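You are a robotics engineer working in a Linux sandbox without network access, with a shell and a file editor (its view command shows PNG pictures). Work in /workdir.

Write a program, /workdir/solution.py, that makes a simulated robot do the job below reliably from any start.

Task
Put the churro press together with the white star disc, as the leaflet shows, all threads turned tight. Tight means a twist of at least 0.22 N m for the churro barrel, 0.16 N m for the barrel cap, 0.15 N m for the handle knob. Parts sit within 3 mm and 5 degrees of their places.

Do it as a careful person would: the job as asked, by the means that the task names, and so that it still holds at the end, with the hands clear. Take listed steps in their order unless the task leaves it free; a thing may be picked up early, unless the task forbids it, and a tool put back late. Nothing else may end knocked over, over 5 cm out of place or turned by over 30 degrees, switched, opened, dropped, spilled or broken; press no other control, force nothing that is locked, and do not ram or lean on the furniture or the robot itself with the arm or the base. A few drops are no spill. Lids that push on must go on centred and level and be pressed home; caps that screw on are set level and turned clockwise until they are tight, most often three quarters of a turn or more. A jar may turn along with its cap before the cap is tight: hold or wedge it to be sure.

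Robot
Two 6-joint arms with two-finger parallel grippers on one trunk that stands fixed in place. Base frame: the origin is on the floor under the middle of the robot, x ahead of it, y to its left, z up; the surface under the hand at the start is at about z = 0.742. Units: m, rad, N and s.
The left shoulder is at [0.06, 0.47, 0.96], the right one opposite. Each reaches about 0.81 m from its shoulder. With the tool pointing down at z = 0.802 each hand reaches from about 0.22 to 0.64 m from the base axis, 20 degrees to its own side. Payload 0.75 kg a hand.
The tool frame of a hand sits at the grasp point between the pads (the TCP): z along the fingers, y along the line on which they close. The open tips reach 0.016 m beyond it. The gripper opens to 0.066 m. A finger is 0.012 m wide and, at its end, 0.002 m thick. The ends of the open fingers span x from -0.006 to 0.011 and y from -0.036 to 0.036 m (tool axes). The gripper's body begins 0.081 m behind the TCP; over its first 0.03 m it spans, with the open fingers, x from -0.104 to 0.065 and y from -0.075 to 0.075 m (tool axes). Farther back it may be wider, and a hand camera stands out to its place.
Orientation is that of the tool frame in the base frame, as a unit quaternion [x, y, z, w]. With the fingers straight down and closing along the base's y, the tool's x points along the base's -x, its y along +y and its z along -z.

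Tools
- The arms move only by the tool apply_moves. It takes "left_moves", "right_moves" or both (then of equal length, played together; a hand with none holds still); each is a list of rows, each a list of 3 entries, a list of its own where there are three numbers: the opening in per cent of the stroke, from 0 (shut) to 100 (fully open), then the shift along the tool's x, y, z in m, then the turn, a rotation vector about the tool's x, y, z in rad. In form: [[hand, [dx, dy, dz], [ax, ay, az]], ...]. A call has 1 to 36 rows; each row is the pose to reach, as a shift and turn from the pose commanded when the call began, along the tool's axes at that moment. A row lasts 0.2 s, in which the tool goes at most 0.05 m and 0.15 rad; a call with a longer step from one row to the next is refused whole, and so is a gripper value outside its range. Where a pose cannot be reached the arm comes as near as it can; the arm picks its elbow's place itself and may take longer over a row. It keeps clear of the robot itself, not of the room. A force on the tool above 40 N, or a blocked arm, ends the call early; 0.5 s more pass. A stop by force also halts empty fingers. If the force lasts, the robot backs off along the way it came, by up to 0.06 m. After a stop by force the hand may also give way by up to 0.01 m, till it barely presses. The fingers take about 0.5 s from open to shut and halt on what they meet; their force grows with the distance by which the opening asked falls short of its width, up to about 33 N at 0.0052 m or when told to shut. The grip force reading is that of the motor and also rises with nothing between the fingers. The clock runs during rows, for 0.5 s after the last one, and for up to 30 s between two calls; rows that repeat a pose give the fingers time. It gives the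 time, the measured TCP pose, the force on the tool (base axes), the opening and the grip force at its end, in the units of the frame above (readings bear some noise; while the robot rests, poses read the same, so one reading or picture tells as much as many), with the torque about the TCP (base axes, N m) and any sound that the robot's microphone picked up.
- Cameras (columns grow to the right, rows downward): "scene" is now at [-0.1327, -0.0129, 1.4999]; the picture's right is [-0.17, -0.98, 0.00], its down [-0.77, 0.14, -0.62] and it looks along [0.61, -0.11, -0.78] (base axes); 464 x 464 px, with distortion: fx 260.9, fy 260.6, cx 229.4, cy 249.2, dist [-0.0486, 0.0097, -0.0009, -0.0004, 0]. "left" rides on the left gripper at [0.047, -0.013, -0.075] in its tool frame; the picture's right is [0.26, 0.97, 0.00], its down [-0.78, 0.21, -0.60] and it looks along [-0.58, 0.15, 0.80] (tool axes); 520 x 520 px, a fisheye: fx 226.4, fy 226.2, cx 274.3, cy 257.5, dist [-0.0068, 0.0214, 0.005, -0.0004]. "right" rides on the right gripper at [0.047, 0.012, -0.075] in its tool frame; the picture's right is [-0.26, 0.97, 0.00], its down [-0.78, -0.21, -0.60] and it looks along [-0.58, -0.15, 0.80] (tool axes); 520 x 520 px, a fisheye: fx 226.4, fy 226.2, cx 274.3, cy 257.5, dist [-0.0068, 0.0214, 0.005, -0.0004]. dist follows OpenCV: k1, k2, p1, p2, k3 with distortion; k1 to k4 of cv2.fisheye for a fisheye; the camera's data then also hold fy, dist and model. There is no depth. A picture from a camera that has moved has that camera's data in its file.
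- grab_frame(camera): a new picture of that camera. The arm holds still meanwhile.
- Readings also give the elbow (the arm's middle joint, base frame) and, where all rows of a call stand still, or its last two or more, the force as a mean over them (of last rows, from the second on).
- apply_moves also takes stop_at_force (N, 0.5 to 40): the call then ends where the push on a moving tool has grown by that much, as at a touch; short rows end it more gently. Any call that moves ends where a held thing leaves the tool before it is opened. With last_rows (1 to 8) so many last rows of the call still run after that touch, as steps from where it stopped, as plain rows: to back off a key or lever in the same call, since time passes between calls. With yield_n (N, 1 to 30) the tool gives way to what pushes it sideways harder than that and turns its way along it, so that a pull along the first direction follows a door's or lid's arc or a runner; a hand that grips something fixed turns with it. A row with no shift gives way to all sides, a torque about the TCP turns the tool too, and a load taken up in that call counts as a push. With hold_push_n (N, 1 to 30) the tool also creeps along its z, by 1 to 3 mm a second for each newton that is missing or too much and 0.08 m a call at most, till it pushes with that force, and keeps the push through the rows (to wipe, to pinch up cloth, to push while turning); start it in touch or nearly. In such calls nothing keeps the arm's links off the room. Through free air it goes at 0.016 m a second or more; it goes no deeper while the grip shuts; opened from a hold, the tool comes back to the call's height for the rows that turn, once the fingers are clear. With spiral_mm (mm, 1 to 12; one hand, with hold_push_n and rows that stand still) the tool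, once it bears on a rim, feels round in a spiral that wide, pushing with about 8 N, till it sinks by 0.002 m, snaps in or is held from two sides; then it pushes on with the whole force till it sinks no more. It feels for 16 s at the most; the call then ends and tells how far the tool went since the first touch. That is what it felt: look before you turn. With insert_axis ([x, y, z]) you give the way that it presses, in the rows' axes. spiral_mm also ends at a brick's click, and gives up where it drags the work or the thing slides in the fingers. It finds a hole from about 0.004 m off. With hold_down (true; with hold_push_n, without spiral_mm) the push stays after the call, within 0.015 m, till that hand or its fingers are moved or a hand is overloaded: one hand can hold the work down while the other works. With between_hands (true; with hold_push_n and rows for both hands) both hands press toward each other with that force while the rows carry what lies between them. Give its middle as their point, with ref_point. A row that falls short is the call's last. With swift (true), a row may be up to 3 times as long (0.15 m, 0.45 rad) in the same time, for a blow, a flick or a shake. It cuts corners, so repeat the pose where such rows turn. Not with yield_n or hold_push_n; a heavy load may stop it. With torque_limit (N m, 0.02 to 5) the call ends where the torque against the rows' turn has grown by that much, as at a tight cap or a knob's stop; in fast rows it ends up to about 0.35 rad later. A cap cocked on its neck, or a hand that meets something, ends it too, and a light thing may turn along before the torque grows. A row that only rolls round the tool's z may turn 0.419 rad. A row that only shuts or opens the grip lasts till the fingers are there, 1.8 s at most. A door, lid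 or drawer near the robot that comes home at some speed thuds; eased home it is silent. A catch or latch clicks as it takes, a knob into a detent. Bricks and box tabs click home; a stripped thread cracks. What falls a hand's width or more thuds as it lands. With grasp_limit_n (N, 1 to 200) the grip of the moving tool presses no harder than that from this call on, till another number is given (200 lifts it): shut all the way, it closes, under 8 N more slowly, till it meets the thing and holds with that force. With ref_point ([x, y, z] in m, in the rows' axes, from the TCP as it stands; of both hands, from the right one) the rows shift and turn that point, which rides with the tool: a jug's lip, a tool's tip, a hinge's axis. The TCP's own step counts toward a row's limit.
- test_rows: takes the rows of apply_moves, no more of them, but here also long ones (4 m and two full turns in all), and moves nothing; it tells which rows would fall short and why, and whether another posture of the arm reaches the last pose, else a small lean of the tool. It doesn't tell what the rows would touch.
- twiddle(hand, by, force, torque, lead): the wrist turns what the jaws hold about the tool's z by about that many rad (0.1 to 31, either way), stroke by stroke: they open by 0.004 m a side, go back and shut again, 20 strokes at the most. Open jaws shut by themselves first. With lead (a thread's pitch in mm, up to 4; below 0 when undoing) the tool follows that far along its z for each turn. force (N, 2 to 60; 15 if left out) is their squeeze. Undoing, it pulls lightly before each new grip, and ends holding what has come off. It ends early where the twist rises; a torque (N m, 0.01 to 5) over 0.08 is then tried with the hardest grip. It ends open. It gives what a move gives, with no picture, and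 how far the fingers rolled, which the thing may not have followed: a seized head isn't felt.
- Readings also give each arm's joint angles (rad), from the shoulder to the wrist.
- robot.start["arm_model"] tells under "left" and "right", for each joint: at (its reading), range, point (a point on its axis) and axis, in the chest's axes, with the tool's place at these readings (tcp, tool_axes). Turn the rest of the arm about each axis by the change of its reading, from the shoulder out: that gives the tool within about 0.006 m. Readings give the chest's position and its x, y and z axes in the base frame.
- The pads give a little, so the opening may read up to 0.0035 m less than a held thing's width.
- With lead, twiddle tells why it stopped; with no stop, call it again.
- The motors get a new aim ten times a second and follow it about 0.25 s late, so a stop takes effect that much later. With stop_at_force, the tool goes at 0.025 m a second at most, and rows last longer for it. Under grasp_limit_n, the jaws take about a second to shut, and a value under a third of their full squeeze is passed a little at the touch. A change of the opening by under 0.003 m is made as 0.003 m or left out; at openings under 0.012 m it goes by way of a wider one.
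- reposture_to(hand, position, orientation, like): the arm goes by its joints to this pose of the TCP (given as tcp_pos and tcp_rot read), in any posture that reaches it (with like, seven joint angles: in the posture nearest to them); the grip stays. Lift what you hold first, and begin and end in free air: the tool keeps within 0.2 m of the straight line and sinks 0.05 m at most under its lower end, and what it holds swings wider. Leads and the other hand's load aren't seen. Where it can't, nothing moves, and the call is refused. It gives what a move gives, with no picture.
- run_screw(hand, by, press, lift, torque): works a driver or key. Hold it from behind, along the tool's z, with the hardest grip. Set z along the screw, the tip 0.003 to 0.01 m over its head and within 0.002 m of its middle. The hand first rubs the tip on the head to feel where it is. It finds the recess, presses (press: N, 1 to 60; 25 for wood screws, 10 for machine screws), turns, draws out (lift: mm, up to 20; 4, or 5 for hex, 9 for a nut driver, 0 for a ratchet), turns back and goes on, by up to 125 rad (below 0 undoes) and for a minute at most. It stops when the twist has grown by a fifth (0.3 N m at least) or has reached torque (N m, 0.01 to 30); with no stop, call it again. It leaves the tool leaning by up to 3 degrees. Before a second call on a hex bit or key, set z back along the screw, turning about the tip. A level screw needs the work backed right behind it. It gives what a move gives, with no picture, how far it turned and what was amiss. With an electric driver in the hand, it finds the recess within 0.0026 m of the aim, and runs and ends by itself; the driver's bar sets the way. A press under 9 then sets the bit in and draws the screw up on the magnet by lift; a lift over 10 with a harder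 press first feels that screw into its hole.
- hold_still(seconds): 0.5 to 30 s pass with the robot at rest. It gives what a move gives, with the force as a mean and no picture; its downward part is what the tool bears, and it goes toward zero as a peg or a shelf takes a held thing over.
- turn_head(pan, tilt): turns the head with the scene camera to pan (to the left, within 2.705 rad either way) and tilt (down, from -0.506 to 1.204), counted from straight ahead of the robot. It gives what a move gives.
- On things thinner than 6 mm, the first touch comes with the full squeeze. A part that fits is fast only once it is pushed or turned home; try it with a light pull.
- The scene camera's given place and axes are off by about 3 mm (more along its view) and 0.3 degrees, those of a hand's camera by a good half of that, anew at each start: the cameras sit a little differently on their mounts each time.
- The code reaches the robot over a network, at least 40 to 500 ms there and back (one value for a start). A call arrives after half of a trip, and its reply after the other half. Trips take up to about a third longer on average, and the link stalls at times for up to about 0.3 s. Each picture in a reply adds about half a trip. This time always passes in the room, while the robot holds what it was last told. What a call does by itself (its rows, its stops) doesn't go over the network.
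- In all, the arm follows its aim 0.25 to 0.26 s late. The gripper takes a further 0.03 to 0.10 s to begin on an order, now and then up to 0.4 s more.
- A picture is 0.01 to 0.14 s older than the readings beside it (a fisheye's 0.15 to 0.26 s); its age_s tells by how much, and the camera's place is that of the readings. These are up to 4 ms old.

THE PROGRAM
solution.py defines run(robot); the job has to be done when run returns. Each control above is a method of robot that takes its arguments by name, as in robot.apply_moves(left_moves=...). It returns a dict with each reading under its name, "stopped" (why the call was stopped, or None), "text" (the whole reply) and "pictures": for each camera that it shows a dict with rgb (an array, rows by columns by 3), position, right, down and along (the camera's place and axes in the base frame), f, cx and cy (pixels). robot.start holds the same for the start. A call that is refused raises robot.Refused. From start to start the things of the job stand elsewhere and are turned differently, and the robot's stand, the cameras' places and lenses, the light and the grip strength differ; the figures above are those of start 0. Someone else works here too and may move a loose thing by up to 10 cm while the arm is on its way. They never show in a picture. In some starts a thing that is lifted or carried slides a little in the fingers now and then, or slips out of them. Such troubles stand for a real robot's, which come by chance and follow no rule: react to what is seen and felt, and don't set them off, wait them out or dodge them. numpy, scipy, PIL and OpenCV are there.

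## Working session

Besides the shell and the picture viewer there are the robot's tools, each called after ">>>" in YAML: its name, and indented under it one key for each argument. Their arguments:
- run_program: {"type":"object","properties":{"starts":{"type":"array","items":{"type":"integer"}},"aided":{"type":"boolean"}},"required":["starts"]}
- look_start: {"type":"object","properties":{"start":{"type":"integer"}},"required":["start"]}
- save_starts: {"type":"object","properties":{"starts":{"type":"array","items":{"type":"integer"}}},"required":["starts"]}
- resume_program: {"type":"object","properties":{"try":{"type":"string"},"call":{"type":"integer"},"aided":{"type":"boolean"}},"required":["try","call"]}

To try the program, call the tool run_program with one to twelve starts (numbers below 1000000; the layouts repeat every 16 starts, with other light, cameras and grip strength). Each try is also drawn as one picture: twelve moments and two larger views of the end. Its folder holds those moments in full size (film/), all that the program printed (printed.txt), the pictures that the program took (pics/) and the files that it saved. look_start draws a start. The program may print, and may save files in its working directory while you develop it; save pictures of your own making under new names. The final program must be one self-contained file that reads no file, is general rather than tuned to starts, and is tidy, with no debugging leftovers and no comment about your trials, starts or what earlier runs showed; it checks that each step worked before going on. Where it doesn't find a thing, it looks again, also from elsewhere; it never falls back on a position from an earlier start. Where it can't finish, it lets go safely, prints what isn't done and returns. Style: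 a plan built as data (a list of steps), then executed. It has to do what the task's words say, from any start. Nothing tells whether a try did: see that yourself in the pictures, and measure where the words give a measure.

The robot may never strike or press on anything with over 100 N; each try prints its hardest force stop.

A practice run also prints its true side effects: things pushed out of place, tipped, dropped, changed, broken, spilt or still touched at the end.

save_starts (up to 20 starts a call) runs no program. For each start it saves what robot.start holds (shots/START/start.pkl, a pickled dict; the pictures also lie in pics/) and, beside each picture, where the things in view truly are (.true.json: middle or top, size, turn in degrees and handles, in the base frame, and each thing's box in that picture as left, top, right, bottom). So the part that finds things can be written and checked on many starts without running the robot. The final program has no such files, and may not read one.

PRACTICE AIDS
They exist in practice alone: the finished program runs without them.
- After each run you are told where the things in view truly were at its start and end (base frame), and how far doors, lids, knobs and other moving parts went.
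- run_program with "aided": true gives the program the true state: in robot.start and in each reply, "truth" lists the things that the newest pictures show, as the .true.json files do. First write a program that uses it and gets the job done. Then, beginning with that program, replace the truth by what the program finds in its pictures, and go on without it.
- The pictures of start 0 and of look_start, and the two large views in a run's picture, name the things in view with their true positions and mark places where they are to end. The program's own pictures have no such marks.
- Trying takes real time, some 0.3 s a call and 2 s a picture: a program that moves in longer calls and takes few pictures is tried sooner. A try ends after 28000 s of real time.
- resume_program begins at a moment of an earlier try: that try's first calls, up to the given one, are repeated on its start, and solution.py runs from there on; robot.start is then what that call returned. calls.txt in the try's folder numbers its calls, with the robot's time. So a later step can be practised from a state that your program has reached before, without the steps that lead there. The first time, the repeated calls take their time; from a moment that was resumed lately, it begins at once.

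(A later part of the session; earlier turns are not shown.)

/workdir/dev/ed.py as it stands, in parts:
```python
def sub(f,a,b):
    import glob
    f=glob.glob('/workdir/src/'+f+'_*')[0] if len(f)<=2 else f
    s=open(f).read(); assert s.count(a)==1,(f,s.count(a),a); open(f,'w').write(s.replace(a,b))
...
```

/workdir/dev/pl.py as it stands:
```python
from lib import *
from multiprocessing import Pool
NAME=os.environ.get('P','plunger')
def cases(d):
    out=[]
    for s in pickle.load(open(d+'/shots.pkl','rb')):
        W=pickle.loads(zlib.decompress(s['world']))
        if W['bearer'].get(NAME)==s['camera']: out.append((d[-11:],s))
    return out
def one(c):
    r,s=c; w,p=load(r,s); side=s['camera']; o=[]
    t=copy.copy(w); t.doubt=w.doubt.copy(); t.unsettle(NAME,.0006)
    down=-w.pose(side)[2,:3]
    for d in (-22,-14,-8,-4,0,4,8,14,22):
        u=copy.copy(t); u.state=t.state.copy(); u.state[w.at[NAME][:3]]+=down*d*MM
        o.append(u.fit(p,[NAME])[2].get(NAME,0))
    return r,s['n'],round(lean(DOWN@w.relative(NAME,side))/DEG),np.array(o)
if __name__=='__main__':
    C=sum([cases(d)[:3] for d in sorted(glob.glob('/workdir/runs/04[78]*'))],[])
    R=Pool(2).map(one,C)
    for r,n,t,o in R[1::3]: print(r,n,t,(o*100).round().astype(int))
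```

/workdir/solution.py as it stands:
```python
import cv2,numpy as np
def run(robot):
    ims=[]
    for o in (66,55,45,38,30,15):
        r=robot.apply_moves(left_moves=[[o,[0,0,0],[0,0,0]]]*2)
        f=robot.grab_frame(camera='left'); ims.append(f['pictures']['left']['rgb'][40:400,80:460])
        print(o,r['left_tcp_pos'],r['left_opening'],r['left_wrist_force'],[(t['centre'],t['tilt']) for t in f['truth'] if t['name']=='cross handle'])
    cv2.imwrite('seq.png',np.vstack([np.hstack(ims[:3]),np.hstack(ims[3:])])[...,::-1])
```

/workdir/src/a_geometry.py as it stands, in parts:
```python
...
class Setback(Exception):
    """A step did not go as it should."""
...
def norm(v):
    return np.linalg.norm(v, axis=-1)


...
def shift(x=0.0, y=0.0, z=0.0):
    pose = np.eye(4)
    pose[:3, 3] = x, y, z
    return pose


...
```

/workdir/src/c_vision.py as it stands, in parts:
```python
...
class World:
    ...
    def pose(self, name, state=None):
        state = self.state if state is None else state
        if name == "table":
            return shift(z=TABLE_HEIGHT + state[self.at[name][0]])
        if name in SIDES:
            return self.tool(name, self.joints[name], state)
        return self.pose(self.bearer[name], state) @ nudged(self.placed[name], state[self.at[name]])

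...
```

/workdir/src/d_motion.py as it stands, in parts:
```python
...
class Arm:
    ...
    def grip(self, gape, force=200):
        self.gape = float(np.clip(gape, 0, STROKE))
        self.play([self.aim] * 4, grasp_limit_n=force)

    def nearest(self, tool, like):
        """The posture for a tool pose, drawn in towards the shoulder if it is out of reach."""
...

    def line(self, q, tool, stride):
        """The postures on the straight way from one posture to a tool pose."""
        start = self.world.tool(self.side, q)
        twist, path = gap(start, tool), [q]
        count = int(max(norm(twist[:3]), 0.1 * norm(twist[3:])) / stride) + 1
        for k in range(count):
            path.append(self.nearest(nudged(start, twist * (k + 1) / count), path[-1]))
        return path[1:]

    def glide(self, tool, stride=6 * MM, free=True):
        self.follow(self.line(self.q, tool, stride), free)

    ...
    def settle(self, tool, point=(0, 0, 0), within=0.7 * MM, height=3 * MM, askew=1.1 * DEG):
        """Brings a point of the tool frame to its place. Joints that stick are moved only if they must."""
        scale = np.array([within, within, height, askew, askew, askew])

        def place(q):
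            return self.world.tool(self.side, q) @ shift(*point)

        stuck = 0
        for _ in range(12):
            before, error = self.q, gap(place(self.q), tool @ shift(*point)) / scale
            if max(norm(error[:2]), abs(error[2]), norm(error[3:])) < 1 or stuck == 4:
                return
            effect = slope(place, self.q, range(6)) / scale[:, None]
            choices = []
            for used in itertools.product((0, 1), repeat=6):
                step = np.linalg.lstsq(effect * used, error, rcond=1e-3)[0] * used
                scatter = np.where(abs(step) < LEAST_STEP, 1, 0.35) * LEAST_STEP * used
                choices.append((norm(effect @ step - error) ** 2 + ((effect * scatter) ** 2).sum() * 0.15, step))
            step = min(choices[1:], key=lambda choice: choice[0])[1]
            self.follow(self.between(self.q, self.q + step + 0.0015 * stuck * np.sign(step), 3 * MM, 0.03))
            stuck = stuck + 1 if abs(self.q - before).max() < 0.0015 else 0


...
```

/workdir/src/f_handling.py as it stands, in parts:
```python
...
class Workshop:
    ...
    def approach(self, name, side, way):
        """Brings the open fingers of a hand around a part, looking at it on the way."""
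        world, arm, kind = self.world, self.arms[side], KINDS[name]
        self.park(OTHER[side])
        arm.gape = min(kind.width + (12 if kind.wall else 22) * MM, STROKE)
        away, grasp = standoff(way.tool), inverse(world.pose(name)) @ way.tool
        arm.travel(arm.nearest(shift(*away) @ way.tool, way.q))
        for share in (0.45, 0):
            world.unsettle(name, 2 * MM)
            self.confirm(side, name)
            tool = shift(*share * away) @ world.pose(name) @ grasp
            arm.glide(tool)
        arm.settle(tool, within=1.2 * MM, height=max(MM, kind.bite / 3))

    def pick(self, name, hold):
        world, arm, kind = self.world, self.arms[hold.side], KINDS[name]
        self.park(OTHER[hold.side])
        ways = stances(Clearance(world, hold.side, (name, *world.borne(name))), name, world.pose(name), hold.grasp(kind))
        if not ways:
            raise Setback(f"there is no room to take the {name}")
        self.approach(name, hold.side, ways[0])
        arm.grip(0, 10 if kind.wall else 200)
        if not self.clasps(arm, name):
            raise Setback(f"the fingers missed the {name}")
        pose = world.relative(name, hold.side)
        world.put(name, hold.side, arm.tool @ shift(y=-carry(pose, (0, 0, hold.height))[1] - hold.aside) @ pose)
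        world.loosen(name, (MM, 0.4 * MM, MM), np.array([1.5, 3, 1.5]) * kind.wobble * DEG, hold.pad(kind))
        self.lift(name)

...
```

```bash
cd /workdir && cat src/e_grasps.py dev/hooks.py build.py dev/ed.py
```

```text
# ---------------------------------------------------------------- choosing grasps

FINGERTIP = MM * np.array([(-2, 0, 16), (8.3, 0, 17.2)])
FINGERS = 2 * len(FINGER_BALLS)
TILTS = [tilt * DEG for tilt in (*range(-165, 181, 15), -50, 130)]  # the last two just let a low part be turned over
REGRASP_COST = 6.0
RETREAT = 75 * MM  # how far an empty hand draws back along its fingers
NEAREST = 0.275  # nothing is set down closer to the robot


@dataclass(frozen=True)
class Hold:
    """A way to hold a part: the jaws close across its axis, against which the tool is tilted."""
    side: str
    tilt: float
    height: float
    aside: float = 0.0
    along: float = 0.0
    cant: float = 0.0

    def pad(self, kind):
        """The point of the tool frame that takes the part. A shallow grip uses the fingertip's lower corner."""
        corner = max(5.5 * MM - kind.bite, 0) * np.clip(self.tilt / (30 * DEG), -1, 1)
        return np.array([3 * MM - corner if self.tilt else MM, 0, FINGERTIP[0, 2] - kind.bite])

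    def grasp(self, kind):
        """The tool's pose in the part's frame, but for the turn about the part's axis."""
        attitude = DOWN @ turn("x", self.cant) @ turn("y", self.tilt)
        return shift(self.along, self.aside, self.height) @ attitude @ shift(*-self.pad(kind))


@dataclass
class Stance:
    """How an arm stands to a part."""
    cost: float
    tool: np.ndarray
    q: np.ndarray


def holds(name, pose=np.eye(4)):
    kind = KINDS[name]
    cants = (0.0, 0.4, -0.4) if kind.overhang else [0.0]
    if on_edge(name, pose):
        return [Hold(side, tilt, kind.grips[0], 9 * MM, cant=np.pi / 2 + cant)
                for side, tilt, cant in itertools.product(SIDES, TILTS, cants)]
    tilts = [tilt for tilt in TILTS if abs(tilt) <= kind.steepest]
    return [Hold(*choice) for choice in itertools.product(
        SIDES, tilts, kind.grips, {kind.wall, -kind.wall}, {0.0, kind.overhang, -kind.overhang}, cants)]


def on_edge(name, pose):
    """Whether a part is a bar that stands on its narrow side."""
    return KINDS[name].overhang and lean(pose) > 1


def strain(q):
    """How awkward a posture is."""
    spare = np.minimum(q - JOINT_LOW, (JOINT_HIGH - q) * (1, 6, 1, 1, 1, 1)).min()
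    if spare < 0.1 or q[2] < STRAIGHTEST + 0.03 or abs(q[3]) > 1.75 or abs(q[4]) < 0.2:
        return np.inf
    return (ramp(spare, 0.4, 0.1) + ramp(q[2], 0.8, STRAIGHTEST) + ramp(abs(q[4]), 0.5, 0.2) + 0.5 * (q[4] < 0)
            + 0.5 * q[3] ** 2 + 0.03 * q[5] ** 2)


def easiest(world, side, tool):
    """The strain and the posture in which a tool pose is best reached."""
    return min([(strain(q), q) for q in world.postures(side, tool)], key=lambda each: each[0], default=(np.inf, None))


def stances(clearance, name, pose, grasp, lift=0.0, every=None):
    """The ways in which an arm can have that grasp on a part at that pose and as much higher, the best first."""
    world, side, kind = clearance.world, clearance.side, KINDS[name]
    opening, ground, found = min(kind.width + 16 * MM, STROKE), world.ground(pose[:3, 3]), []
    tips = np.vstack([FINGERTIP + (0, way * opening / 2, 0) for way in (1, -1)])
    for spin in np.arange(0, 6.28, every or kind.symmetry or 15 * DEG):
        tool = pose @ turn("z", spin) @ grasp
        too_low = ground - carry(tool, tips)[:, 2].min()
        if tool[2, 2] > 0.05 or too_low > 7 * MM:
            continue
        tool = tool @ shift(z=max(too_low, 0) / tool[2, 2]) if abs(tool[2, 1]) > 0.1 else shift(z=max(too_low, 0)) @ tool
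        cost, q = easiest(world, side, tool)
        if lift and cost < np.inf:
            cost = max(cost, easiest(world, side, shift(z=lift) @ tool)[0])
        if cost == np.inf:
            continue
        centres, radii = world.balls(side, q, opening)
        rooms, heights = clearance.rooms(centres, radii)
        own = cdist(centres[FINGERS:], carry(pose, kind.shape.hull)).min(1) - radii[FINGERS:]
        behind = clearance.from_body(q, opening)
        room = min(rooms[:FINGERS].min() + 4 * MM, rooms[FINGERS:].min(), heights[FINGERS:].min(), own.min() + 8 * MM,
                   clearance.rooms(centres + standoff(tool), radii)[0].min(), behind + min(standoff(tool)[0], 0))
        if room > 7 * MM and heights.min() > -5 * MM:
            cost += 3 * ramp(min(room, behind - RETREAT * tool[0, 2]), 25 * MM, 7 * MM) ** 2 + 1.5 * (1 + tool[2, 2])
            cost += (25 if kind.overhang else 10) * tool[2, 1] ** 2
            found.append(Stance(cost, tool, q))
    return sorted(found, key=lambda stance: stance.cost)


def standoff(tool):
    """From where the tool comes to a grasp."""
    return 45 * MM * unit(0.5 * UP - tool[:3, 2])


def options(world, name, pose, among=None, lift=0.0, without=()):
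    """The best stance for each hold that is possible on a part at that pose."""
    clearances = {side: Clearance(world, side, (name, *world.borne(name), *without), alone=True) for side in SIDES}
    found = {hold: stances(clearances[hold.side], name, pose, hold.grasp(KINDS[name]), lift)
             for hold in among or holds(name, pose)}
    return {hold: ways[0] for hold, ways in found.items() if ways}


def free_spots(world, ignored, radius, cost):
    """Bare spots of the table with that much room around them: the cheapest first, and well apart."""
    bare = np.zeros(GRID.shape[:2], bool)
    bare[tuple(np.round((world.bare - GRID[0, 0]) / CELL).astype(int).T)] = True
    things = [carry(world.pose(name), KINDS[name].shape.skin) for name in world.present() if name not in ignored]
    things = np.vstack(things + [world.clutter, (9, 9, 9)])
    spots, rooms = GRID[bare], CELL * ndimage.distance_transform_edt(np.pad(bare, 1))[1:-1, 1:-1][bare]
    rooms = np.minimum(rooms, cKDTree(things[:, :2]).query(spots)[0]) - radius
    from_tall = cKDTree(things[things[:, 2] > world.height() + 0.065, :2]).query(spots)[0]
    costs = cost(spots) + 0.15 * ramp(rooms, 0.04, 0) + 0.2 * ramp(from_tall, 0.14, 0.05)
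    costs[(rooms < 8 * MM) | (spots[:, 0] < NEAREST) | (world.ground(spots) > world.height())] = np.inf
    while costs.min() < np.inf:
        spot = spots[costs.argmin()]
        costs[norm(spots - spot) < 0.05] = np.inf
        yield spot


def reach(side, spots):
    return norm(spots - sided(side, SHOULDER)[:2, 3])


def remoteness(spots):
    """How far spots lie outside the area in which the right hand points straight down and the left can still reach."""
    return 2 * np.maximum(reach("right", spots) - 0.53, 0) + 0.5 * np.maximum(reach("left", spots) - 0.66, 0)


def berths(world, name, tilt, cost):
    """For each of the best free spots, the poses in which a part can lie there at that lean."""
    kind = KINDS[name]
    rest = kind.resting(tilt)
    radius = norm(carry(rest, kind.shape.hull)[:, :2]).max()
    for spot in itertools.islice(free_spots(world, [name, *world.borne(name)], radius, cost), 16 if tilt == 0 else 7):
        yield [shift(*spot, world.height()) @ turn("z", angle) @ rest
               for angle in np.arange(0, 6.28 if np.sin(tilt) > 0.1 else kind.symmetry or 0.1, 45 * DEG)]


def route(world, name, wanted):
    """How to take a part so as to get one of the wanted holds on it in the end.

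    Gives the hold, and the pose in which to set the part down for a new hold if one is needed; or None."""
    kind = KINDS[name]
    here = options(world, name, world.pose(name))
    if not (here and wanted):
        return None
    onward = {hold: (stance.cost, None) for hold, stance in wanted.items()}

    def best(choices):
        costs = {hold: choices[hold].cost + onward[hold][0] for hold in choices if hold in onward}
        return min(costs.items(), key=lambda each: each[1], default=(None, np.inf))

    stations = []
    for tilt in dict.fromkeys((0, *kind.rests[:2])):
        for poses in berths(world, name, tilt, remoteness):
            if best(here)[1] < (REGRASP_COST + 3 if tilt == 0 else 4 * REGRASP_COST):
                break
            stations += [(pose, options(world, name, pose)) for pose in poses]
            for pose, choices in stations * 2:
                further = REGRASP_COST + best(choices)[1]
                for hold, stance in choices.items():
                    if stance.cost + further < onward.get(hold, (np.inf,))[0]:
                        onward[hold] = (stance.cost + further, pose)
    hold = best(here)[0]
    return hold and (hold, onward[hold][1])
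# ---- dev hooks
import sys,pickle,zlib,base64,traceback,copy,time
np.set_printoptions(suppress=True,linewidth=220,precision=2)
LOGF=open('log.txt','w'); MARKS={}; SHOTS=[]; CALLS=[]
class Spy:
    n=0
    def __init__(s,r): s.r=r; s.start=r.start; s.Refused=r.Refused; s.truth={}; s.note(r.start)
    def note(s,rep):
        for t in rep.get('truth') or []:
            if 'size' in t: s.truth[t['name']]=t
    def __getattr__(s,k):
        f=getattr(s.r,k)
        def g(**a):
            try: rep=f(**a)
            except s.Refused as e:
                Spy.n+=1; log('REFUSED',k,e); raise
            Spy.n+=1; s.note(rep)
            CALLS.append((Spy.n,k,a,{x:y for x,y in rep.items() if x not in('pictures',)}))
            extra=[l for l in rep.get('text','').split('\n') if not l.startswith(('t:','left_','right_','chest','head','left joints','right joints','truth'))]
            if extra and k!='grab_frame': log('  >',k,' | '.join(extra)[:400])
            return rep
        return g
def log(*a): print(Spy.n,*a,file=LOGF,flush=True)
def dump(w): return {k:copy.deepcopy(v) for k,v in w.__dict__.items() if k not in('robot','world','arms')}
TN={'board':'disc board','ribbon disc':'ribbon disc','star disc':'star disc','ring':'sealing ring','foot':'churro press foot','barrel':'churro barrel','plunger':'plunger','cap':'barrel cap','handle':'cross handle','knob':'handle knob'}
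_pic=World.picture
def _picture(w,camera,shot):
    SHOTS.append(dict(n=Spy.n,png=cv2.imencode('.png',shot['rgb'])[1],camera=camera,shot={k:v for k,v in shot.items() if k!='rgb'},world=zlib.compress(pickle.dumps(dump(w)),1),truth=copy.deepcopy(SPY.truth)))
    return _pic(w,camera,shot)
World.picture=_picture
def mark(name,shop):
    MARKS[name]=(Spy.n,zlib.compress(pickle.dumps((dump(shop),dump(shop.world),{s:dump(a) for s,a in shop.arms.items()})))); log('MARK',name)
def restore(robot,cls):
    a,b,c=pickle.loads(zlib.decompress(base64.b64decode(SAVED[1]))); Spy.n=SAVED[0]
    shop=cls.__new__(cls); shop.__dict__.update(a); shop.robot=robot; shop.world=World(); shop.world.__dict__.update(b); shop.arms={}
    for s in SIDES:
        x=shop.arms[s]=Arm.__new__(Arm); x.__dict__.update(c[s]); x.robot=robot; x.world=shop.world
    log('restored',abs(shop.world.joints['right']-np.delete(robot.start['right_joint angles'],2)).max() if 'right_joint angles' in robot.start else '')
    return shop
_run=globals().get('run')
def run(robot):
    global SPY
    SPY=Spy(robot); t0=time.process_time()
    try: main(SPY)
    except Exception: e=traceback.format_exc(); log(e); print(e[-150:])
    finally:
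        log('cpu',time.process_time()-t0)
        pickle.dump(MARKS,open('marks.pkl','wb')); pickle.dump(SHOTS,open('shots.pkl','wb')); pickle.dump(CALLS,open('calls.pkl','wb'))
U=np.array([1e3]*3+[1/DEG]*3)
def tpose(n,t):
    return shift(*t['centre'])@turn('z',t['yaw']*DEG+(n=='board')*np.pi/2)@turn('y',t['tilt']*DEG)@shift(*-KINDS[n].shape.middle)
def terr(w,n):
    t=SPY.truth.get(TN[n])
    return '' if t is None else '[%.0f %.0f %.0f]'%tuple((carry(w.pose(n),KINDS[n].shape.middle)-t['centre'])*1e3)
def tr(n):
    t=SPY.truth.get(TN[n]); return t and f"{n} {t['centre']} yaw {t['yaw']} tilt {t['tilt']}"
_learn=World.learn
def learn(w,p,*a,**k):
    r=_learn(w,p,*a,**k)
    if sys._getframe(1).f_code.co_name=='study': return r
    log('  see',p.camera[0],'h%.1f'%(w.height()*1e3),' '.join(f'{n[:4]}:{v:.2f}{terr(w,n)}' for n,v in r.items())); return r
World.learn=learn
def F(a):
    r=a.reply; f=np.r_[r.get(a.side+'_mean force',r[a.side+'_wrist_force']),r[a.side+'_torque']]; J=slope(lambda x:links(a.side,x)[2],a.q,range(6))
    return f"F {f} tau {J.T@f} lag {((a.q-a.aim-a.rest_lag(a.q))*1e3).round(0)}"
def traced(cls,f,after=None):
    g=getattr(cls,f)
    def h(s,*a,**k):
        log(f.upper(),*[x for x in a if isinstance(x,(str,Hold))],*[x[:3,3] for x in a if f=='set_down' and isinstance(x,np.ndarray)]); r=g(s,*a,**k)
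        if after: log('  =',*after(s,*a))
        return r
    setattr(cls,f,h)
traced(Workshop,'pick',lambda s,n,h,*a:(s.arms[h.side].opening,tr(n))); traced(Workshop,'set_down')
traced(Job,'line_up',lambda s,n,like,base,h:(gap(s.above(base,h,like),s.world.pose(n))*U,tr(n),tr(base)))
traced(Job,'check_seated',lambda s,side,n:(gap(shift(z=s.level(n)),s.world.relative(n,SEATS[n].base))[:3]*1e3,tr(n),tr(SEATS[n].base)))
traced(Job,'steady')

traced(Job,'recover'); traced(Workshop,'survey',lambda s:[n[:4]+terr(s.world,n) for n in s.world.present()])
_print=print
def print(*a,**k):
    if 'file' not in k:
        log('PRINT',*a); e=sys.exc_info()[1]
        if e and not isinstance(e,(Setback,SPY.Refused)): log(traceback.format_exc()); _print('BUG',traceback.format_exc()[-200:])
    _print(*a,**k)
def whole(robot,stop=None):
    s=restore(robot,Job) if SAVED else Job(robot)
    for f in {f for f,n in PLAN}:
        def g(s,n,f=f,o=getattr(Job,f)):
            if sys._getframe(1).f_code.co_name=='execute':
                k=PLAN.index((f,n))
                if f'{k}' not in MARKS: mark(f'{k}',s)
                log('STEP',k,f,n,'t',CALLS[-1][3].get('t') if CALLS else 0,'real',round(time.time()-T0))
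            o(s,n)
        setattr(Job,f,g)
    execute(s,PLAN[:stop]); s.stand_back(); print('done',len(s.done),'calls',Spy.n); s.snap('scene')
    for n in ['foot',*SEATS]: log('END',tr(n))
T0=time.time()
"""usage: build.py [experiment file] [run folder, checkpoint]   (no arguments: the final program)"""
import glob,sys,pickle,base64,zlib
s='\n\n'.join(open(f).read() for f in sorted(glob.glob('/workdir/src/*.py')))
if len(sys.argv)>1:
    s+='\n\nSAVED=None\n'
    if len(sys.argv)>2:
        d=glob.glob(f'/workdir/runs/{sys.argv[2]}*')[0]; C=pickle.load(open(d+'/marks.pkl','rb'))
        if len(sys.argv)<4: print([(k,v[0]) for k,v in C.items()]); sys.exit()
        n,b=C[sys.argv[3]]; print('resume',d.split('/')[-1],'call',n); s+=f'SAVED=({n},{base64.b64encode(b)!r})\n'
    s+=open('/workdir/dev/hooks.py').read()+'\n'+open('/workdir/exp/'+sys.argv[1]+'.py').read()
else: s=''.join(l for l in s.splitlines(True) if not l.lstrip().startswith('log('))
open('/workdir/solution.py','w').write(s); compile(s,'solution.py','exec')
def sub(f,a,b):
    import glob
    f=glob.glob('/workdir/src/'+f+'_*')[0] if len(f)<=2 else f
    s=open(f).read(); assert s.count(a)==1,(f,s.count(a),a); open(f,'w').write(s.replace(a,b))
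def cut(f,a,b,new):
    import glob
    f=glob.glob('/workdir/src/'+f+'_*')[0]; s=open(f).read(); assert s.count(a)==1,(s.count(a),a); i=s.index(a); j=s.index(b,i) if b else len(s); open(f,'w').write(s[:i]+new+s[j:])
```

```bash
cd /workdir && cat lg pr exp/all.py; cat src/b_shapes.py | sed -n 95,150p; X='boar|ribb' W=190 ./lg 048_start80 | awk '/STEP 6/{f=1} f' | head -70
```

```text
#!/bin/bash
d=$(ls -d /workdir/runs/${1}* | tail -1); tr -s ' ' < $d/log.txt | sed -E "s/(${X:-boar|ribb}):[^]]*\] ?//g; s/Hold\(side=.(.)[a-z]*., tilt=(-?[0-9.]{1,4})[0-9]*, height=([0-9.]*).*/\1 \2 \3/; s/ h7[0-9.]*//; s/tau \[[^]]*\]//" | cut -c1-${W:-220}
#!/bin/bash
# pr run [before] [after]: context of each setback
X=${X:-'boar|ribb|star|ring'} W=${W:-160} ./lg $1 | grep -v -E "MARK|RECOVER|SURVEY|twist|  *> " | grep -B${2:-5} -A${3:-1} -E "PRINT [a-z_]* [a-z ]*:" | sed -E 's/^([0-9]+ = )boar.*(hand\[[^]]*\]).*(knob\[[^]]*\]).*/\1 survey \2 \3/'
ATTEMPTS=4
def main(robot): whole(robot)
    symmetry: float = 0.0   # the turn about its axis after which it looks the same; 0 if round
    width: float = 0.0      # between the fingers
    grips: tuple = ()       # heights on its axis at which the pads may take it
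    bite: float = 5 * MM    # how far the fingertips reach beyond that point
    wall: float = 0.0       # if it is taken by its wall, how far that is from the axis
    overhang: float = 0.0   # if it is long, how far from the axis it may be taken as well
    wobble: float = 1.0     # how freely it swings between the fingers
    steepest: float = np.pi  # the greatest tilt of a hold at which the open fingers get past it
    rough: float = 0.35 * MM  # how far its true outline may lie from the shape's

    def period(self, tilt):
        """The turn about the upright after which it looks the same, when it lies at that lean."""
        return self.symmetry if abs(np.cos(tilt)) > 0.98 or self.symmetry else 2 * np.pi

    def resting(self, tilt):
        """The pose in which it lies at that lean, with its middle over the origin."""
        pose = turn("x", tilt) @ shift(*-self.shape.middle)
        return shift(z=-carry(pose, self.shape.points)[:, 2].min()) @ pose


COLOURS = ("red", "blue", "yellow", "white", "steel", "dark", "wood", "green", "other")
DISC_PROFILE = [(0, 0), (24.8, 0), (24.8, 5.6), (0, 5.6)]
BOARD_HALF, BOARD_HEIGHT = (125 * MM, 40 * MM), 8 * MM
PEDESTALS = MM * np.array([(-85, 0, 18), (0, 0, 18), (85, 0, 18)])
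FLANGE = (13 * MM, 22 * MM)
SQUARE = (149.7 * MM, 163.7 * MM)
SQUARE_HALF = 4.3 * MM

KINDS = {
    "board": Kind(Shape(block("wood", 125, 40, 0, 8)), "wood", (0,), np.pi),
    "ribbon disc": Kind(Shape(turned("yellow", DISC_PROFILE, (2,))), "yellow", (0,)),
    "star disc": Kind(Shape(turned("white", DISC_PROFILE, (2,))), "white", (0,), 0, 49.6 * MM, (2 * MM,), 2.5 * MM),
    "ring": Kind(Shape(turned("blue", [(18, 0), (24.7, 0), (24.7, 3.5), (18, 3.5)])),
                 "blue", (0,), 0, 6.7 * MM, (2 * MM,), 2.5 * MM, 21.35 * MM, wobble=3),
    "foot": Kind(Shape(turned("red", [(32, 0), (35.3, 0), (28.8, 11.5), (28.8, 35.7), (25.7, 35.7), (25.7, 17.5),
                                      (17.7, 17.5), (17.7, 14), (25, 14)])),
                 "red", (0, 100 * DEG, np.pi), 0, 57.6 * MM, (26 * MM,), 8 * MM, steepest=95 * DEG),
    "barrel": Kind(Shape(turned("steel", [(22, 0), (24.7, 0), (24.7, 15), (28, 15), (28, 19), (25, 19), (25, 120),
                                          (22, 120)])),
                   "steel", (92 * DEG, 0, np.pi), 0, 50 * MM, (100 * MM, 75 * MM, 45 * MM), 12 * MM),
    "plunger": Kind(Shape(turned("white", [(0, 0), (21.2, 0), (21.2, 11.2), (0, 11.2)], (2,)),
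                          turned("steel", [(0, 6), (6.15, 6), (6.15, 149.7), (4.8, 149.7), (4.8, 163.7), (3, 163.7),
                                           (3, 172.7), (0, 172.7)], (2,))),
                    "white", (0, 96.5 * DEG), 0, 12.3 * MM, (137 * MM,), 8 * MM),
    "cap": Kind(Shape(turned("red", [(25.5, 0), (28.5, 0), (28.85, 13.6), (11.6, 13.6), (11.6, 20), (6.8, 20),
                                     (6.8, 11), (25.5, 11)], (2, 4, 5))),
                "red", (0, np.pi / 2, np.pi), 0, 57.6 * MM, (7 * MM,)),
    "handle": Kind(Shape(milled("red", [(4.6, 4.6, 0.1, 0), (48.5, 9.5, 1, 0), (50, 11, 1.6, 1.5), (50, 11, 1.6, 12.8),
                                        (48.5, 9.5, 1, 14.3), (4.6, 4.6, 0.1, 14.3)], (5,))),
                   "red", (0, np.pi / 2), np.pi, 22 * MM, (7 * MM,), overhang=36 * MM),
    "knob": Kind(Shape(turned("dark", [(0, 0), (10, 0), (10, 5), (12, 5), (13.4, 7), (13.4, 16.5), (11.8, 19), (0, 19)],
                              (6,))),
                 "dark", (0, np.pi / 2, np.pi), 0, 26.5 * MM, (9.5 * MM,), wobble=0.15, rough=0.55 * MM),
}
247 STEP 6 put_on plunger t None real 745
248 see s foot:0.86[-3 -3 1] cap:0.83[-3 -2 1] hand:0.70[-2 -3 1] plun:0.74[-1 -3 1] barr:0.78[-3 -3 -0] knob:0.95[-3 -2 0]
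248 PICK plunger r -0.26 0.137
255 see r foot:1.00[-3 -2 1] hand:0.65[-3 -3 1] plun:0.77[-2 -3 1] knob:0.81[-3 -2 0]
257 see r foot:1.00[-3 -2 1] hand:0.54[-2 -3 1] plun:0.78[-2 -2 1] knob:0.92[-3 -2 0]
261 see r foot:1.00[-3 -2 1] hand:0.65[-3 -3 1] plun:0.83[-3 -3 2] knob:0.76[-3 -2 0]
261 = 0.0108 plunger [0.497, -0.055, 0.857] yaw 10.0 tilt 0
264 see r foot:0.87[-1 -3 1] plun:0.80[-3 -3 15] barr:0.84[-1 -4 -1]
264 LINE_UP plunger barrel
266 see r foot:0.83[0 -2 -1] plun:0.84[-4 -4 15] barr:0.75[-2 -4 -3]
274 see r foot:0.82[-3 -3 1] plun:0.84[-3 -3 16] barr:0.77[-3 -3 -1]
287 see r foot:0.83[-5 -4 1] plun:0.78[-4 -3 16] barr:0.82[-4 -4 -1]
291 see r foot:0.85[-3 -3 1] plun:0.83[-3 -3 16] barr:0.79[-3 -3 -1]
293 see r foot:0.85[-5 -3 -0] plun:0.82[-3 -3 16] barr:0.81[-4 -4 -2]
296 see r foot:0.83[-4 -3 1] plun:0.83[-3 -3 16] barr:0.84[-4 -4 -1]
305 see r foot:0.83[-4 -3 1] plun:0.83[-4 -3 17] barr:0.83[-4 -3 -1]
307 PRINT put_on plunger: the plunger does not come into line with the barrel
307 RECOVER
311 SURVEY
312 > apply_moves heard: thud
346 PRINT put_on plunger: not to be found: star disc, ring, foot
346 RECOVER
350 SURVEY
383 PRINT put_on plunger: not to be found: star disc, ring, foot
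383 RECOVER
387 SURVEY
422 PRINT put_on plunger: not to be found: star disc, ring, foot
426 SET_DOWN plunger [ 0.28 -0.14 0.74]
429 see r cap:0.91[-2 -5 -1] hand:1.00[-1 -4 -1] plun:0.78[-1 -4 2] barr:0.71[488 807 737] knob:0.96[-1 -5 -2]
436 see r cap:0.93[-2 -4 -1] hand:0.95[-1 -4 -1] plun:0.79[-0 -3 -1] barr:0.64[487 807 737] knob:0.98[-1 -5 -2]
438 PRINT done 6 calls 438
439 END foot [0.228, -0.573, 0.032] yaw 139.0 tilt 94
439 END star disc [0.343, -0.073, 0.759] yaw 39.0 tilt 0
439 END ring [0.343, -0.073, 0.764] yaw 168.0 tilt 0
439 END barrel [0.18, -0.623, 0.027] yaw -42.0 tilt 94
439 END plunger [0.279, -0.131, 0.824] yaw 12.0 tilt 0
439 END cap [0.354, -0.18, 0.748] yaw 12.0 tilt 0
439 END handle [0.436, 0.038, 0.745] yaw 152.0 tilt 0
439 END knob [0.433, -0.165, 0.748] yaw -68.0 tilt 0
439 cpu 117.304413282
```

```bash
cd /workdir && cat dev/lib.py dev/pl2.py dev/see.py; ls runs | tail -30
```

```text
import glob,pickle,json,sys,os,time
os.environ['OMP_NUM_THREADS']='1'; os.environ['OPENBLAS_NUM_THREADS']='1'
for f in sorted(glob.glob('/workdir/src/*.py')): exec(compile(open(f).read(),f,'exec'))
np.set_printoptions(suppress=True,linewidth=200,precision=3)
from cam import sheet
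TN={'board':'disc board','ribbon disc':'ribbon disc','star disc':'star disc','ring':'sealing ring','foot':'churro press foot','barrel':'churro barrel','plunger':'plunger','cap':'barrel cap','handle':'cross handle','knob':'handle knob'}
def overlay(w,pic,S=2):
    im=cv2.resize(pic.shot['rgb'],None,fx=S,fy=S,interpolation=cv2.INTER_CUBIC); im[cv2.resize(pic.clear,None,fx=S,fy=S)<.5]//=2
    poses={n:w.pose(n) for n in w.bearer if n not in w.missing}
    for n in poses:
        o=w.outline(pic,n,poses)
        if len(o.points)<1: continue
        st=np.array([((pic.project(o.points+1e-5*ax)-o.pixels)*o.normals).sum(1) for ax in np.eye(3)]).T/1e-5; bl=np.hypot(1,KINDS[n].rough*norm(st))
        offs,found=pic.edges(o.pixels,o.normals,o.paints,o.plain,1.9*bl)
        for u,p,ok,f in zip(o.pixels,o.plain,found&(abs(offs)<bl),found): cv2.circle(im,tuple(((u+.5)*S-.5).round().astype(int)),0 if S<2 else 1 if S<5 else 2,(0,255,255) if ok else (255,255,0) if f else (255,0,255),-1)
    return im
def truth(s):
    T={}
    for c in ['scene','left','right']:
        for t in json.load(open(f'/workdir/shots/{s}/pics/000_{c}.true.json'))['things']: T[t['name']]=t
    return T
def errs(w,T): return {n:((carry(w.pose(n),KINDS[n].shape.middle)-T[TN[n]]['centre'])*1e3).round(1).tolist() for n in w.bearer if TN[n] in T}
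def setstate(w,st):
    for s in SIDES: w.joints[s]=np.delete(st[s+'_joint angles'],2); w.opening[s]=st[s+'_opening']
def tpose(n,t,floor):
    k=KINDS[n]; yaw=t['yaw']*DEG
    if n=='board': yaw+=np.pi/2
    R=turn('z',yaw)@turn('y',t['tilt']*DEG); return shift(*t['centre'])@R@shift(*-k.shape.middle)
def tworld(s):
    w=World(); w.read(pickle.load(open(f'/workdir/shots/{s}/start.pkl','rb'))); T=truth(s); h=T['disc board']['foot_top_z'][0]; w.state[0]=h-TABLE_HEIGHT
    for n in KINDS:
        if TN[n] in T: w.lay(n,tpose(n,T[TN[n]],h),.001)
    w.bare=GRID[(GRID[...,0]>.22)&(GRID[...,0]<.62)&(GRID[...,1]>-.3)&(GRID[...,1]<.3)]
    return w
import zlib
def rundir(r): return sorted(glob.glob(f'/workdir/runs/{r}*'))[0]
def shots(r): return {s['n']:s for s in pickle.load(open(rundir(r)+'/shots.pkl','rb'))}
def load(r,s):
    w=World(); w.__dict__.update(pickle.loads(zlib.decompress(s['world'])))
    return w,w.picture(s['camera'],dict(s['shot'],rgb=cv2.imdecode(s['png'],1)))
def log(*a): print(*a)
U=np.array([1e3]*3+[1/DEG]*3)
class Fake:
    def __getattr__(s,k): raise AttributeError(k)
def marked(r,m):
    a,b,c=pickle.loads(zlib.decompress(pickle.load(open(rundir(r)+'/marks.pkl','rb'))[m][1])); w=World(); w.__dict__.update(b); return w
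from pl import *
def one(c):
    r,s=c; o=[]; side=s['camera']
    for d in (0,5,9,14,22):
        w,p=load(r,s); down=-w.pose(side)[2,:3]; w.placed[NAME]=shift(*-down*d*MM)@w.placed[NAME]
        sup=w.learn(p,[NAME,'foot','barrel'],[NAME,'foot']); t=s['truth'][TN[NAME]]['centre']
        o.append((w.middle(NAME)-t)[2]*1e3)
    return r,s['n'],round(lean(DOWN@w.relative(NAME,side))/DEG),np.array(o)
if __name__=='__main__':
    C=sum([cases(d)[1:3] for d in sorted(glob.glob('/workdir/runs/04[378]*'))],[])
    R=Pool(2).map(one,C[::2]+C[1::6]); print(len(R))
    print(np.array([o[0] for *_,o in R]).round())
    for r,n,t,o in R:
        if np.ptp(o)>2.5: print(r,n,t,o.round().astype(int))
"""see.py run n[:part] ... : overlay after learning (part: zoom on it, raw beside it)"""
from lib import *
r=sys.argv[1]; S=shots(r); ims=[]
for a in sys.argv[2:]:
    n,_,part=a.partition(':'); w,p=load(r,S[int(n)]); res=w.learn(p,None,os.environ.get("S","").split()); print(n,p.camera,{k:round(v,2) for k,v in res.items()})
    if part:
        part=[k for k in KINDS if k.startswith(part)][0]; u=p.project(carry(w.pose(part),KINDS[part].shape.hull)); c=(u.min(0)+u.max(0))/2; h=np.clip((u.max(0)-u.min(0)).max()*.7,35,250); Z=int(np.clip(round(200/h),1,7)); k=200
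        c=np.clip((c*Z).astype(int),k,p.clear.shape[0]*Z-k)
        for im in (overlay(w,p,Z),): ims.append(im[c[1]-k:c[1]+k,c[0]-k:c[0]+k])
    else: ims.append(overlay(w,p,2)[:800,60:1040])
sheet(ims,min(len(ims),4 if part else 2))
046_start1
046_start2
046_start6
046_start7
046_start9
047_start60
047_start61
047_start62
047_start63
047_start64
047_start65
047_start66
047_start67
047_start68
047_start69
047_start70
047_start71
048_start60
048_start72
048_start73
048_start74
048_start75
048_start76
048_start77
048_start78
048_start79
048_start80
048_start81
048_start82
049_start76
```

```bash
cd /workdir && cp -r src /tmp/src_bak_$(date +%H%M) && cat > dev/e_.py <<'EOF'
from ed import *
# 3: reach
sub('d','''        scale = np.array([within, within, height, askew, askew, askew])
''','''        scale = np.array([within, within, height, askew, askew, askew])
        tool = self.reachable(tool)
''')
sub('d','''            step = min(choices[1:], key=lambda choice: choice[0])[1]
''','''            step = min(choices[1:], key=lambda choice: choice[0])[1]
            step /= max(abs(step).max() / 0.15, 1)
''')
sub('d','''    def line(self, q, tool, stride):''','''    def reachable(self, tool):
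        return self.world.tool(self.side, self.nearest(tool, self.q))

    def line(self, q, tool, stride):''')
sub('f','''            tool = shift(*share * away) @ world.pose(name) @ grasp
            arm.glide(tool)
''','''            tool = world.pose(name) @ grasp
            if norm((arm.reachable(tool) - tool)[:3, 3]) > 5 * MM:
                raise Setback(f"the {name} has got out of this hand's reach")
            arm.glide(shift(*share * away) @ tool)
''')
# 2: canted holds
sub('f','''        self.approach(name, hold.side, ways[0])
        arm.grip(0, 10''','''        self.approach(name, hold.side, ways[0])
        if hold.cant:  # only as the fingers close does the lower one leave room for the upper one to come down
            arm.grip(kind.width + 5 * MM)
            arm.glide(arm.tool @ shift(z=5 * MM), 2 * MM, free=False)
        arm.grip(0, 10''')
EOF
cd dev && python e_.py; cat pl.py; grep -h "PICK plunger" ../runs/04[3678]*/log.txt | sed -E "s/.*side=.([a-z]*).*tilt=(-?[0-9.]{1,4}).*/\1 \2/" | sort | uniq -c; cat ../runs/049_start76/log.txt | tail -30 | cut -c1-200; ls ../exp
```

```text
from lib import *
from multiprocessing import Pool
NAME=os.environ.get('P','plunger')
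def cases(d):
    out=[]
    for s in pickle.load(open(d+'/shots.pkl','rb')):
        W=pickle.loads(zlib.decompress(s['world']))
        if W['bearer'].get(NAME)==s['camera']: out.append((d[-11:],s))
    return out
def one(c):
    r,s=c; w,p=load(r,s); side=s['camera']; o=[]
    t=copy.copy(w); t.doubt=w.doubt.copy(); t.unsettle(NAME,.0006)
    down=-w.pose(side)[2,:3]
    for d in (-22,-14,-8,-4,0,4,8,14,22):
        u=copy.copy(t); u.state=t.state.copy(); u.state[w.at[NAME][:3]]+=down*d*MM
        o.append(u.fit(p,[NAME])[2].get(NAME,0))
    return r,s['n'],round(lean(DOWN@w.relative(NAME,side))/DEG),np.array(o)
if __name__=='__main__':
    C=sum([cases(d)[:3] for d in sorted(glob.glob('/workdir/runs/04[78]*'))],[])
    R=Pool(2).map(one,C)
    for r,n,t,o in R[1::3]: print(r,n,t,(o*100).round().astype(int))
      1 left -0.52
      3 left -1.57
      1 left 1.30
     24 right -0.26
      8 right -0.52
      2 right -0.78
      1 right -1.30
     10 right 0.0
      1 right 0.78
      3 right 1.04
a.py
after.py
all.py
b.py
c.py
cc.py
fine.py
odd.py
p.py
s.pycat: ../runs/049_start76/log.txt: No such file or directory
```

```bash
cd /workdir && for d in runs/04[3678]*; do grep -A2 "STEADY" $d/log.txt | grep "see l" | sed -E 's/\[[^]]*\]//g' | awk '{m=0; for(i=5;i<=NF;i++){split($i,a,":"); if(a[2]>m)m=a[2]}; print m}'; done | sort -n | awk '{a[NR]=$1} END{print NR; for(i=1;i<=15;i++) printf a[i]" "; print a[int(NR/2)]}'; grep -A2 "STEADY barrel" runs/048_start7[2-5]/log.txt | cut -c1-200
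```

```text
234
0.64 0.68 0.68 0.68 0.69 0.69 0.70 0.71 0.71 0.71 0.72 0.72 0.73 0.73 0.74 0.91
runs/048_start72/log.txt:322 STEADY barrel
runs/048_start72/log.txt-327   see l h735.2 foot:0.82[-1 -6 1] plun:0.86[-1 -6 -0] barr:0.78[-1 -6 -1]
runs/048_start72/log.txt-329   see l h735.2 foot:0.61[-1 -6 1] plun:0.73[-1 -6 0] barr:0.84[-1 -6 -0]
--
runs/048_start72/log.txt:360 STEADY barrel
runs/048_start72/log.txt-361 roll -2.8 2.7999999999999803 0.024004611513222363 0.03028459286663346
runs/048_start72/log.txt-366 twist 0.07 9.59 0.0562 cap [0.34, -0.066, 0.888] yaw -172.0 tilt 0 barrel [0.34, -0.066, 0.822] yaw 178.0 tilt 0
--
runs/048_start73/log.txt:406 STEADY barrel
runs/048_start73/log.txt-411   see l h738.5 foot:0.85[1 0 -1] plun:0.87[1 1 -2] barr:0.85[2 -0 -2]
runs/048_start73/log.txt-413   see l h738.7 foot:0.69[1 0 -1] plun:0.75[1 1 -2] barr:0.89[2 0 -3]
--
runs/048_start73/log.txt:438 STEADY barrel
runs/048_start73/log.txt-439 roll -2.8 2.7999999999999803 0.026996394357640188 0.03335991168538144
runs/048_start73/log.txt-444 twist 0.02 9.59 0.0572 cap [0.344, -0.15, 0.894] yaw 57.0 tilt 0 barrel [0.344, -0.15, 0.828] yaw -44.0 tilt 0
--
runs/048_start74/log.txt:367 STEADY barrel
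runs/048_start74/log.txt-372   see l h735.1 foot:0.71[9 -3 2] plun:0.83[9 -3 0] barr:0.67[9 -3 1]
runs/048_start74/log.txt-374   see l h735.1 foot:0.54[9 -3 2] plun:0.76[9 -3 0] barr:0.69[9 -3 1]
--
runs/048_start74/log.txt:400 STEADY barrel
runs/048_start74/log.txt-401 roll -2.8 2.7999999999999803 0.028761782703347803 0.034997030322356876
runs/048_start74/log.txt-406 twist 0.02 9.59 0.057 cap [0.331, -0.066, 0.887] yaw 138.0 tilt 0 barrel [0.331, -0.066, 0.821] yaw -95.0 tilt 0
--
runs/048_start75/log.txt:279 STEADY barrel
runs/048_start75/log.txt-284   see l h732.4 foot:0.72[-2 2 0] plun:0.95[-2 2 0] barr:0.89[-2 1 1]
runs/048_start75/log.txt-286   see l h732.6 foot:0.69[-2 2 0] plun:1.00[-2 2 1] barr:0.67[-2 1 2]
--
runs/048_start75/log.txt:315 STEADY barrel
runs/048_start75/log.txt-316 roll -2.8 2.7999999999999803 0.024811760046033617 0.030764579445907436
runs/048_start75/log.txt-321 twist 0.06 9.6 0.0565 cap [0.312, -0.042, 0.886] yaw -73.0 tilt 0 barrel [0.312, -0.042, 0.82] yaw -47.0 tilt 0
```

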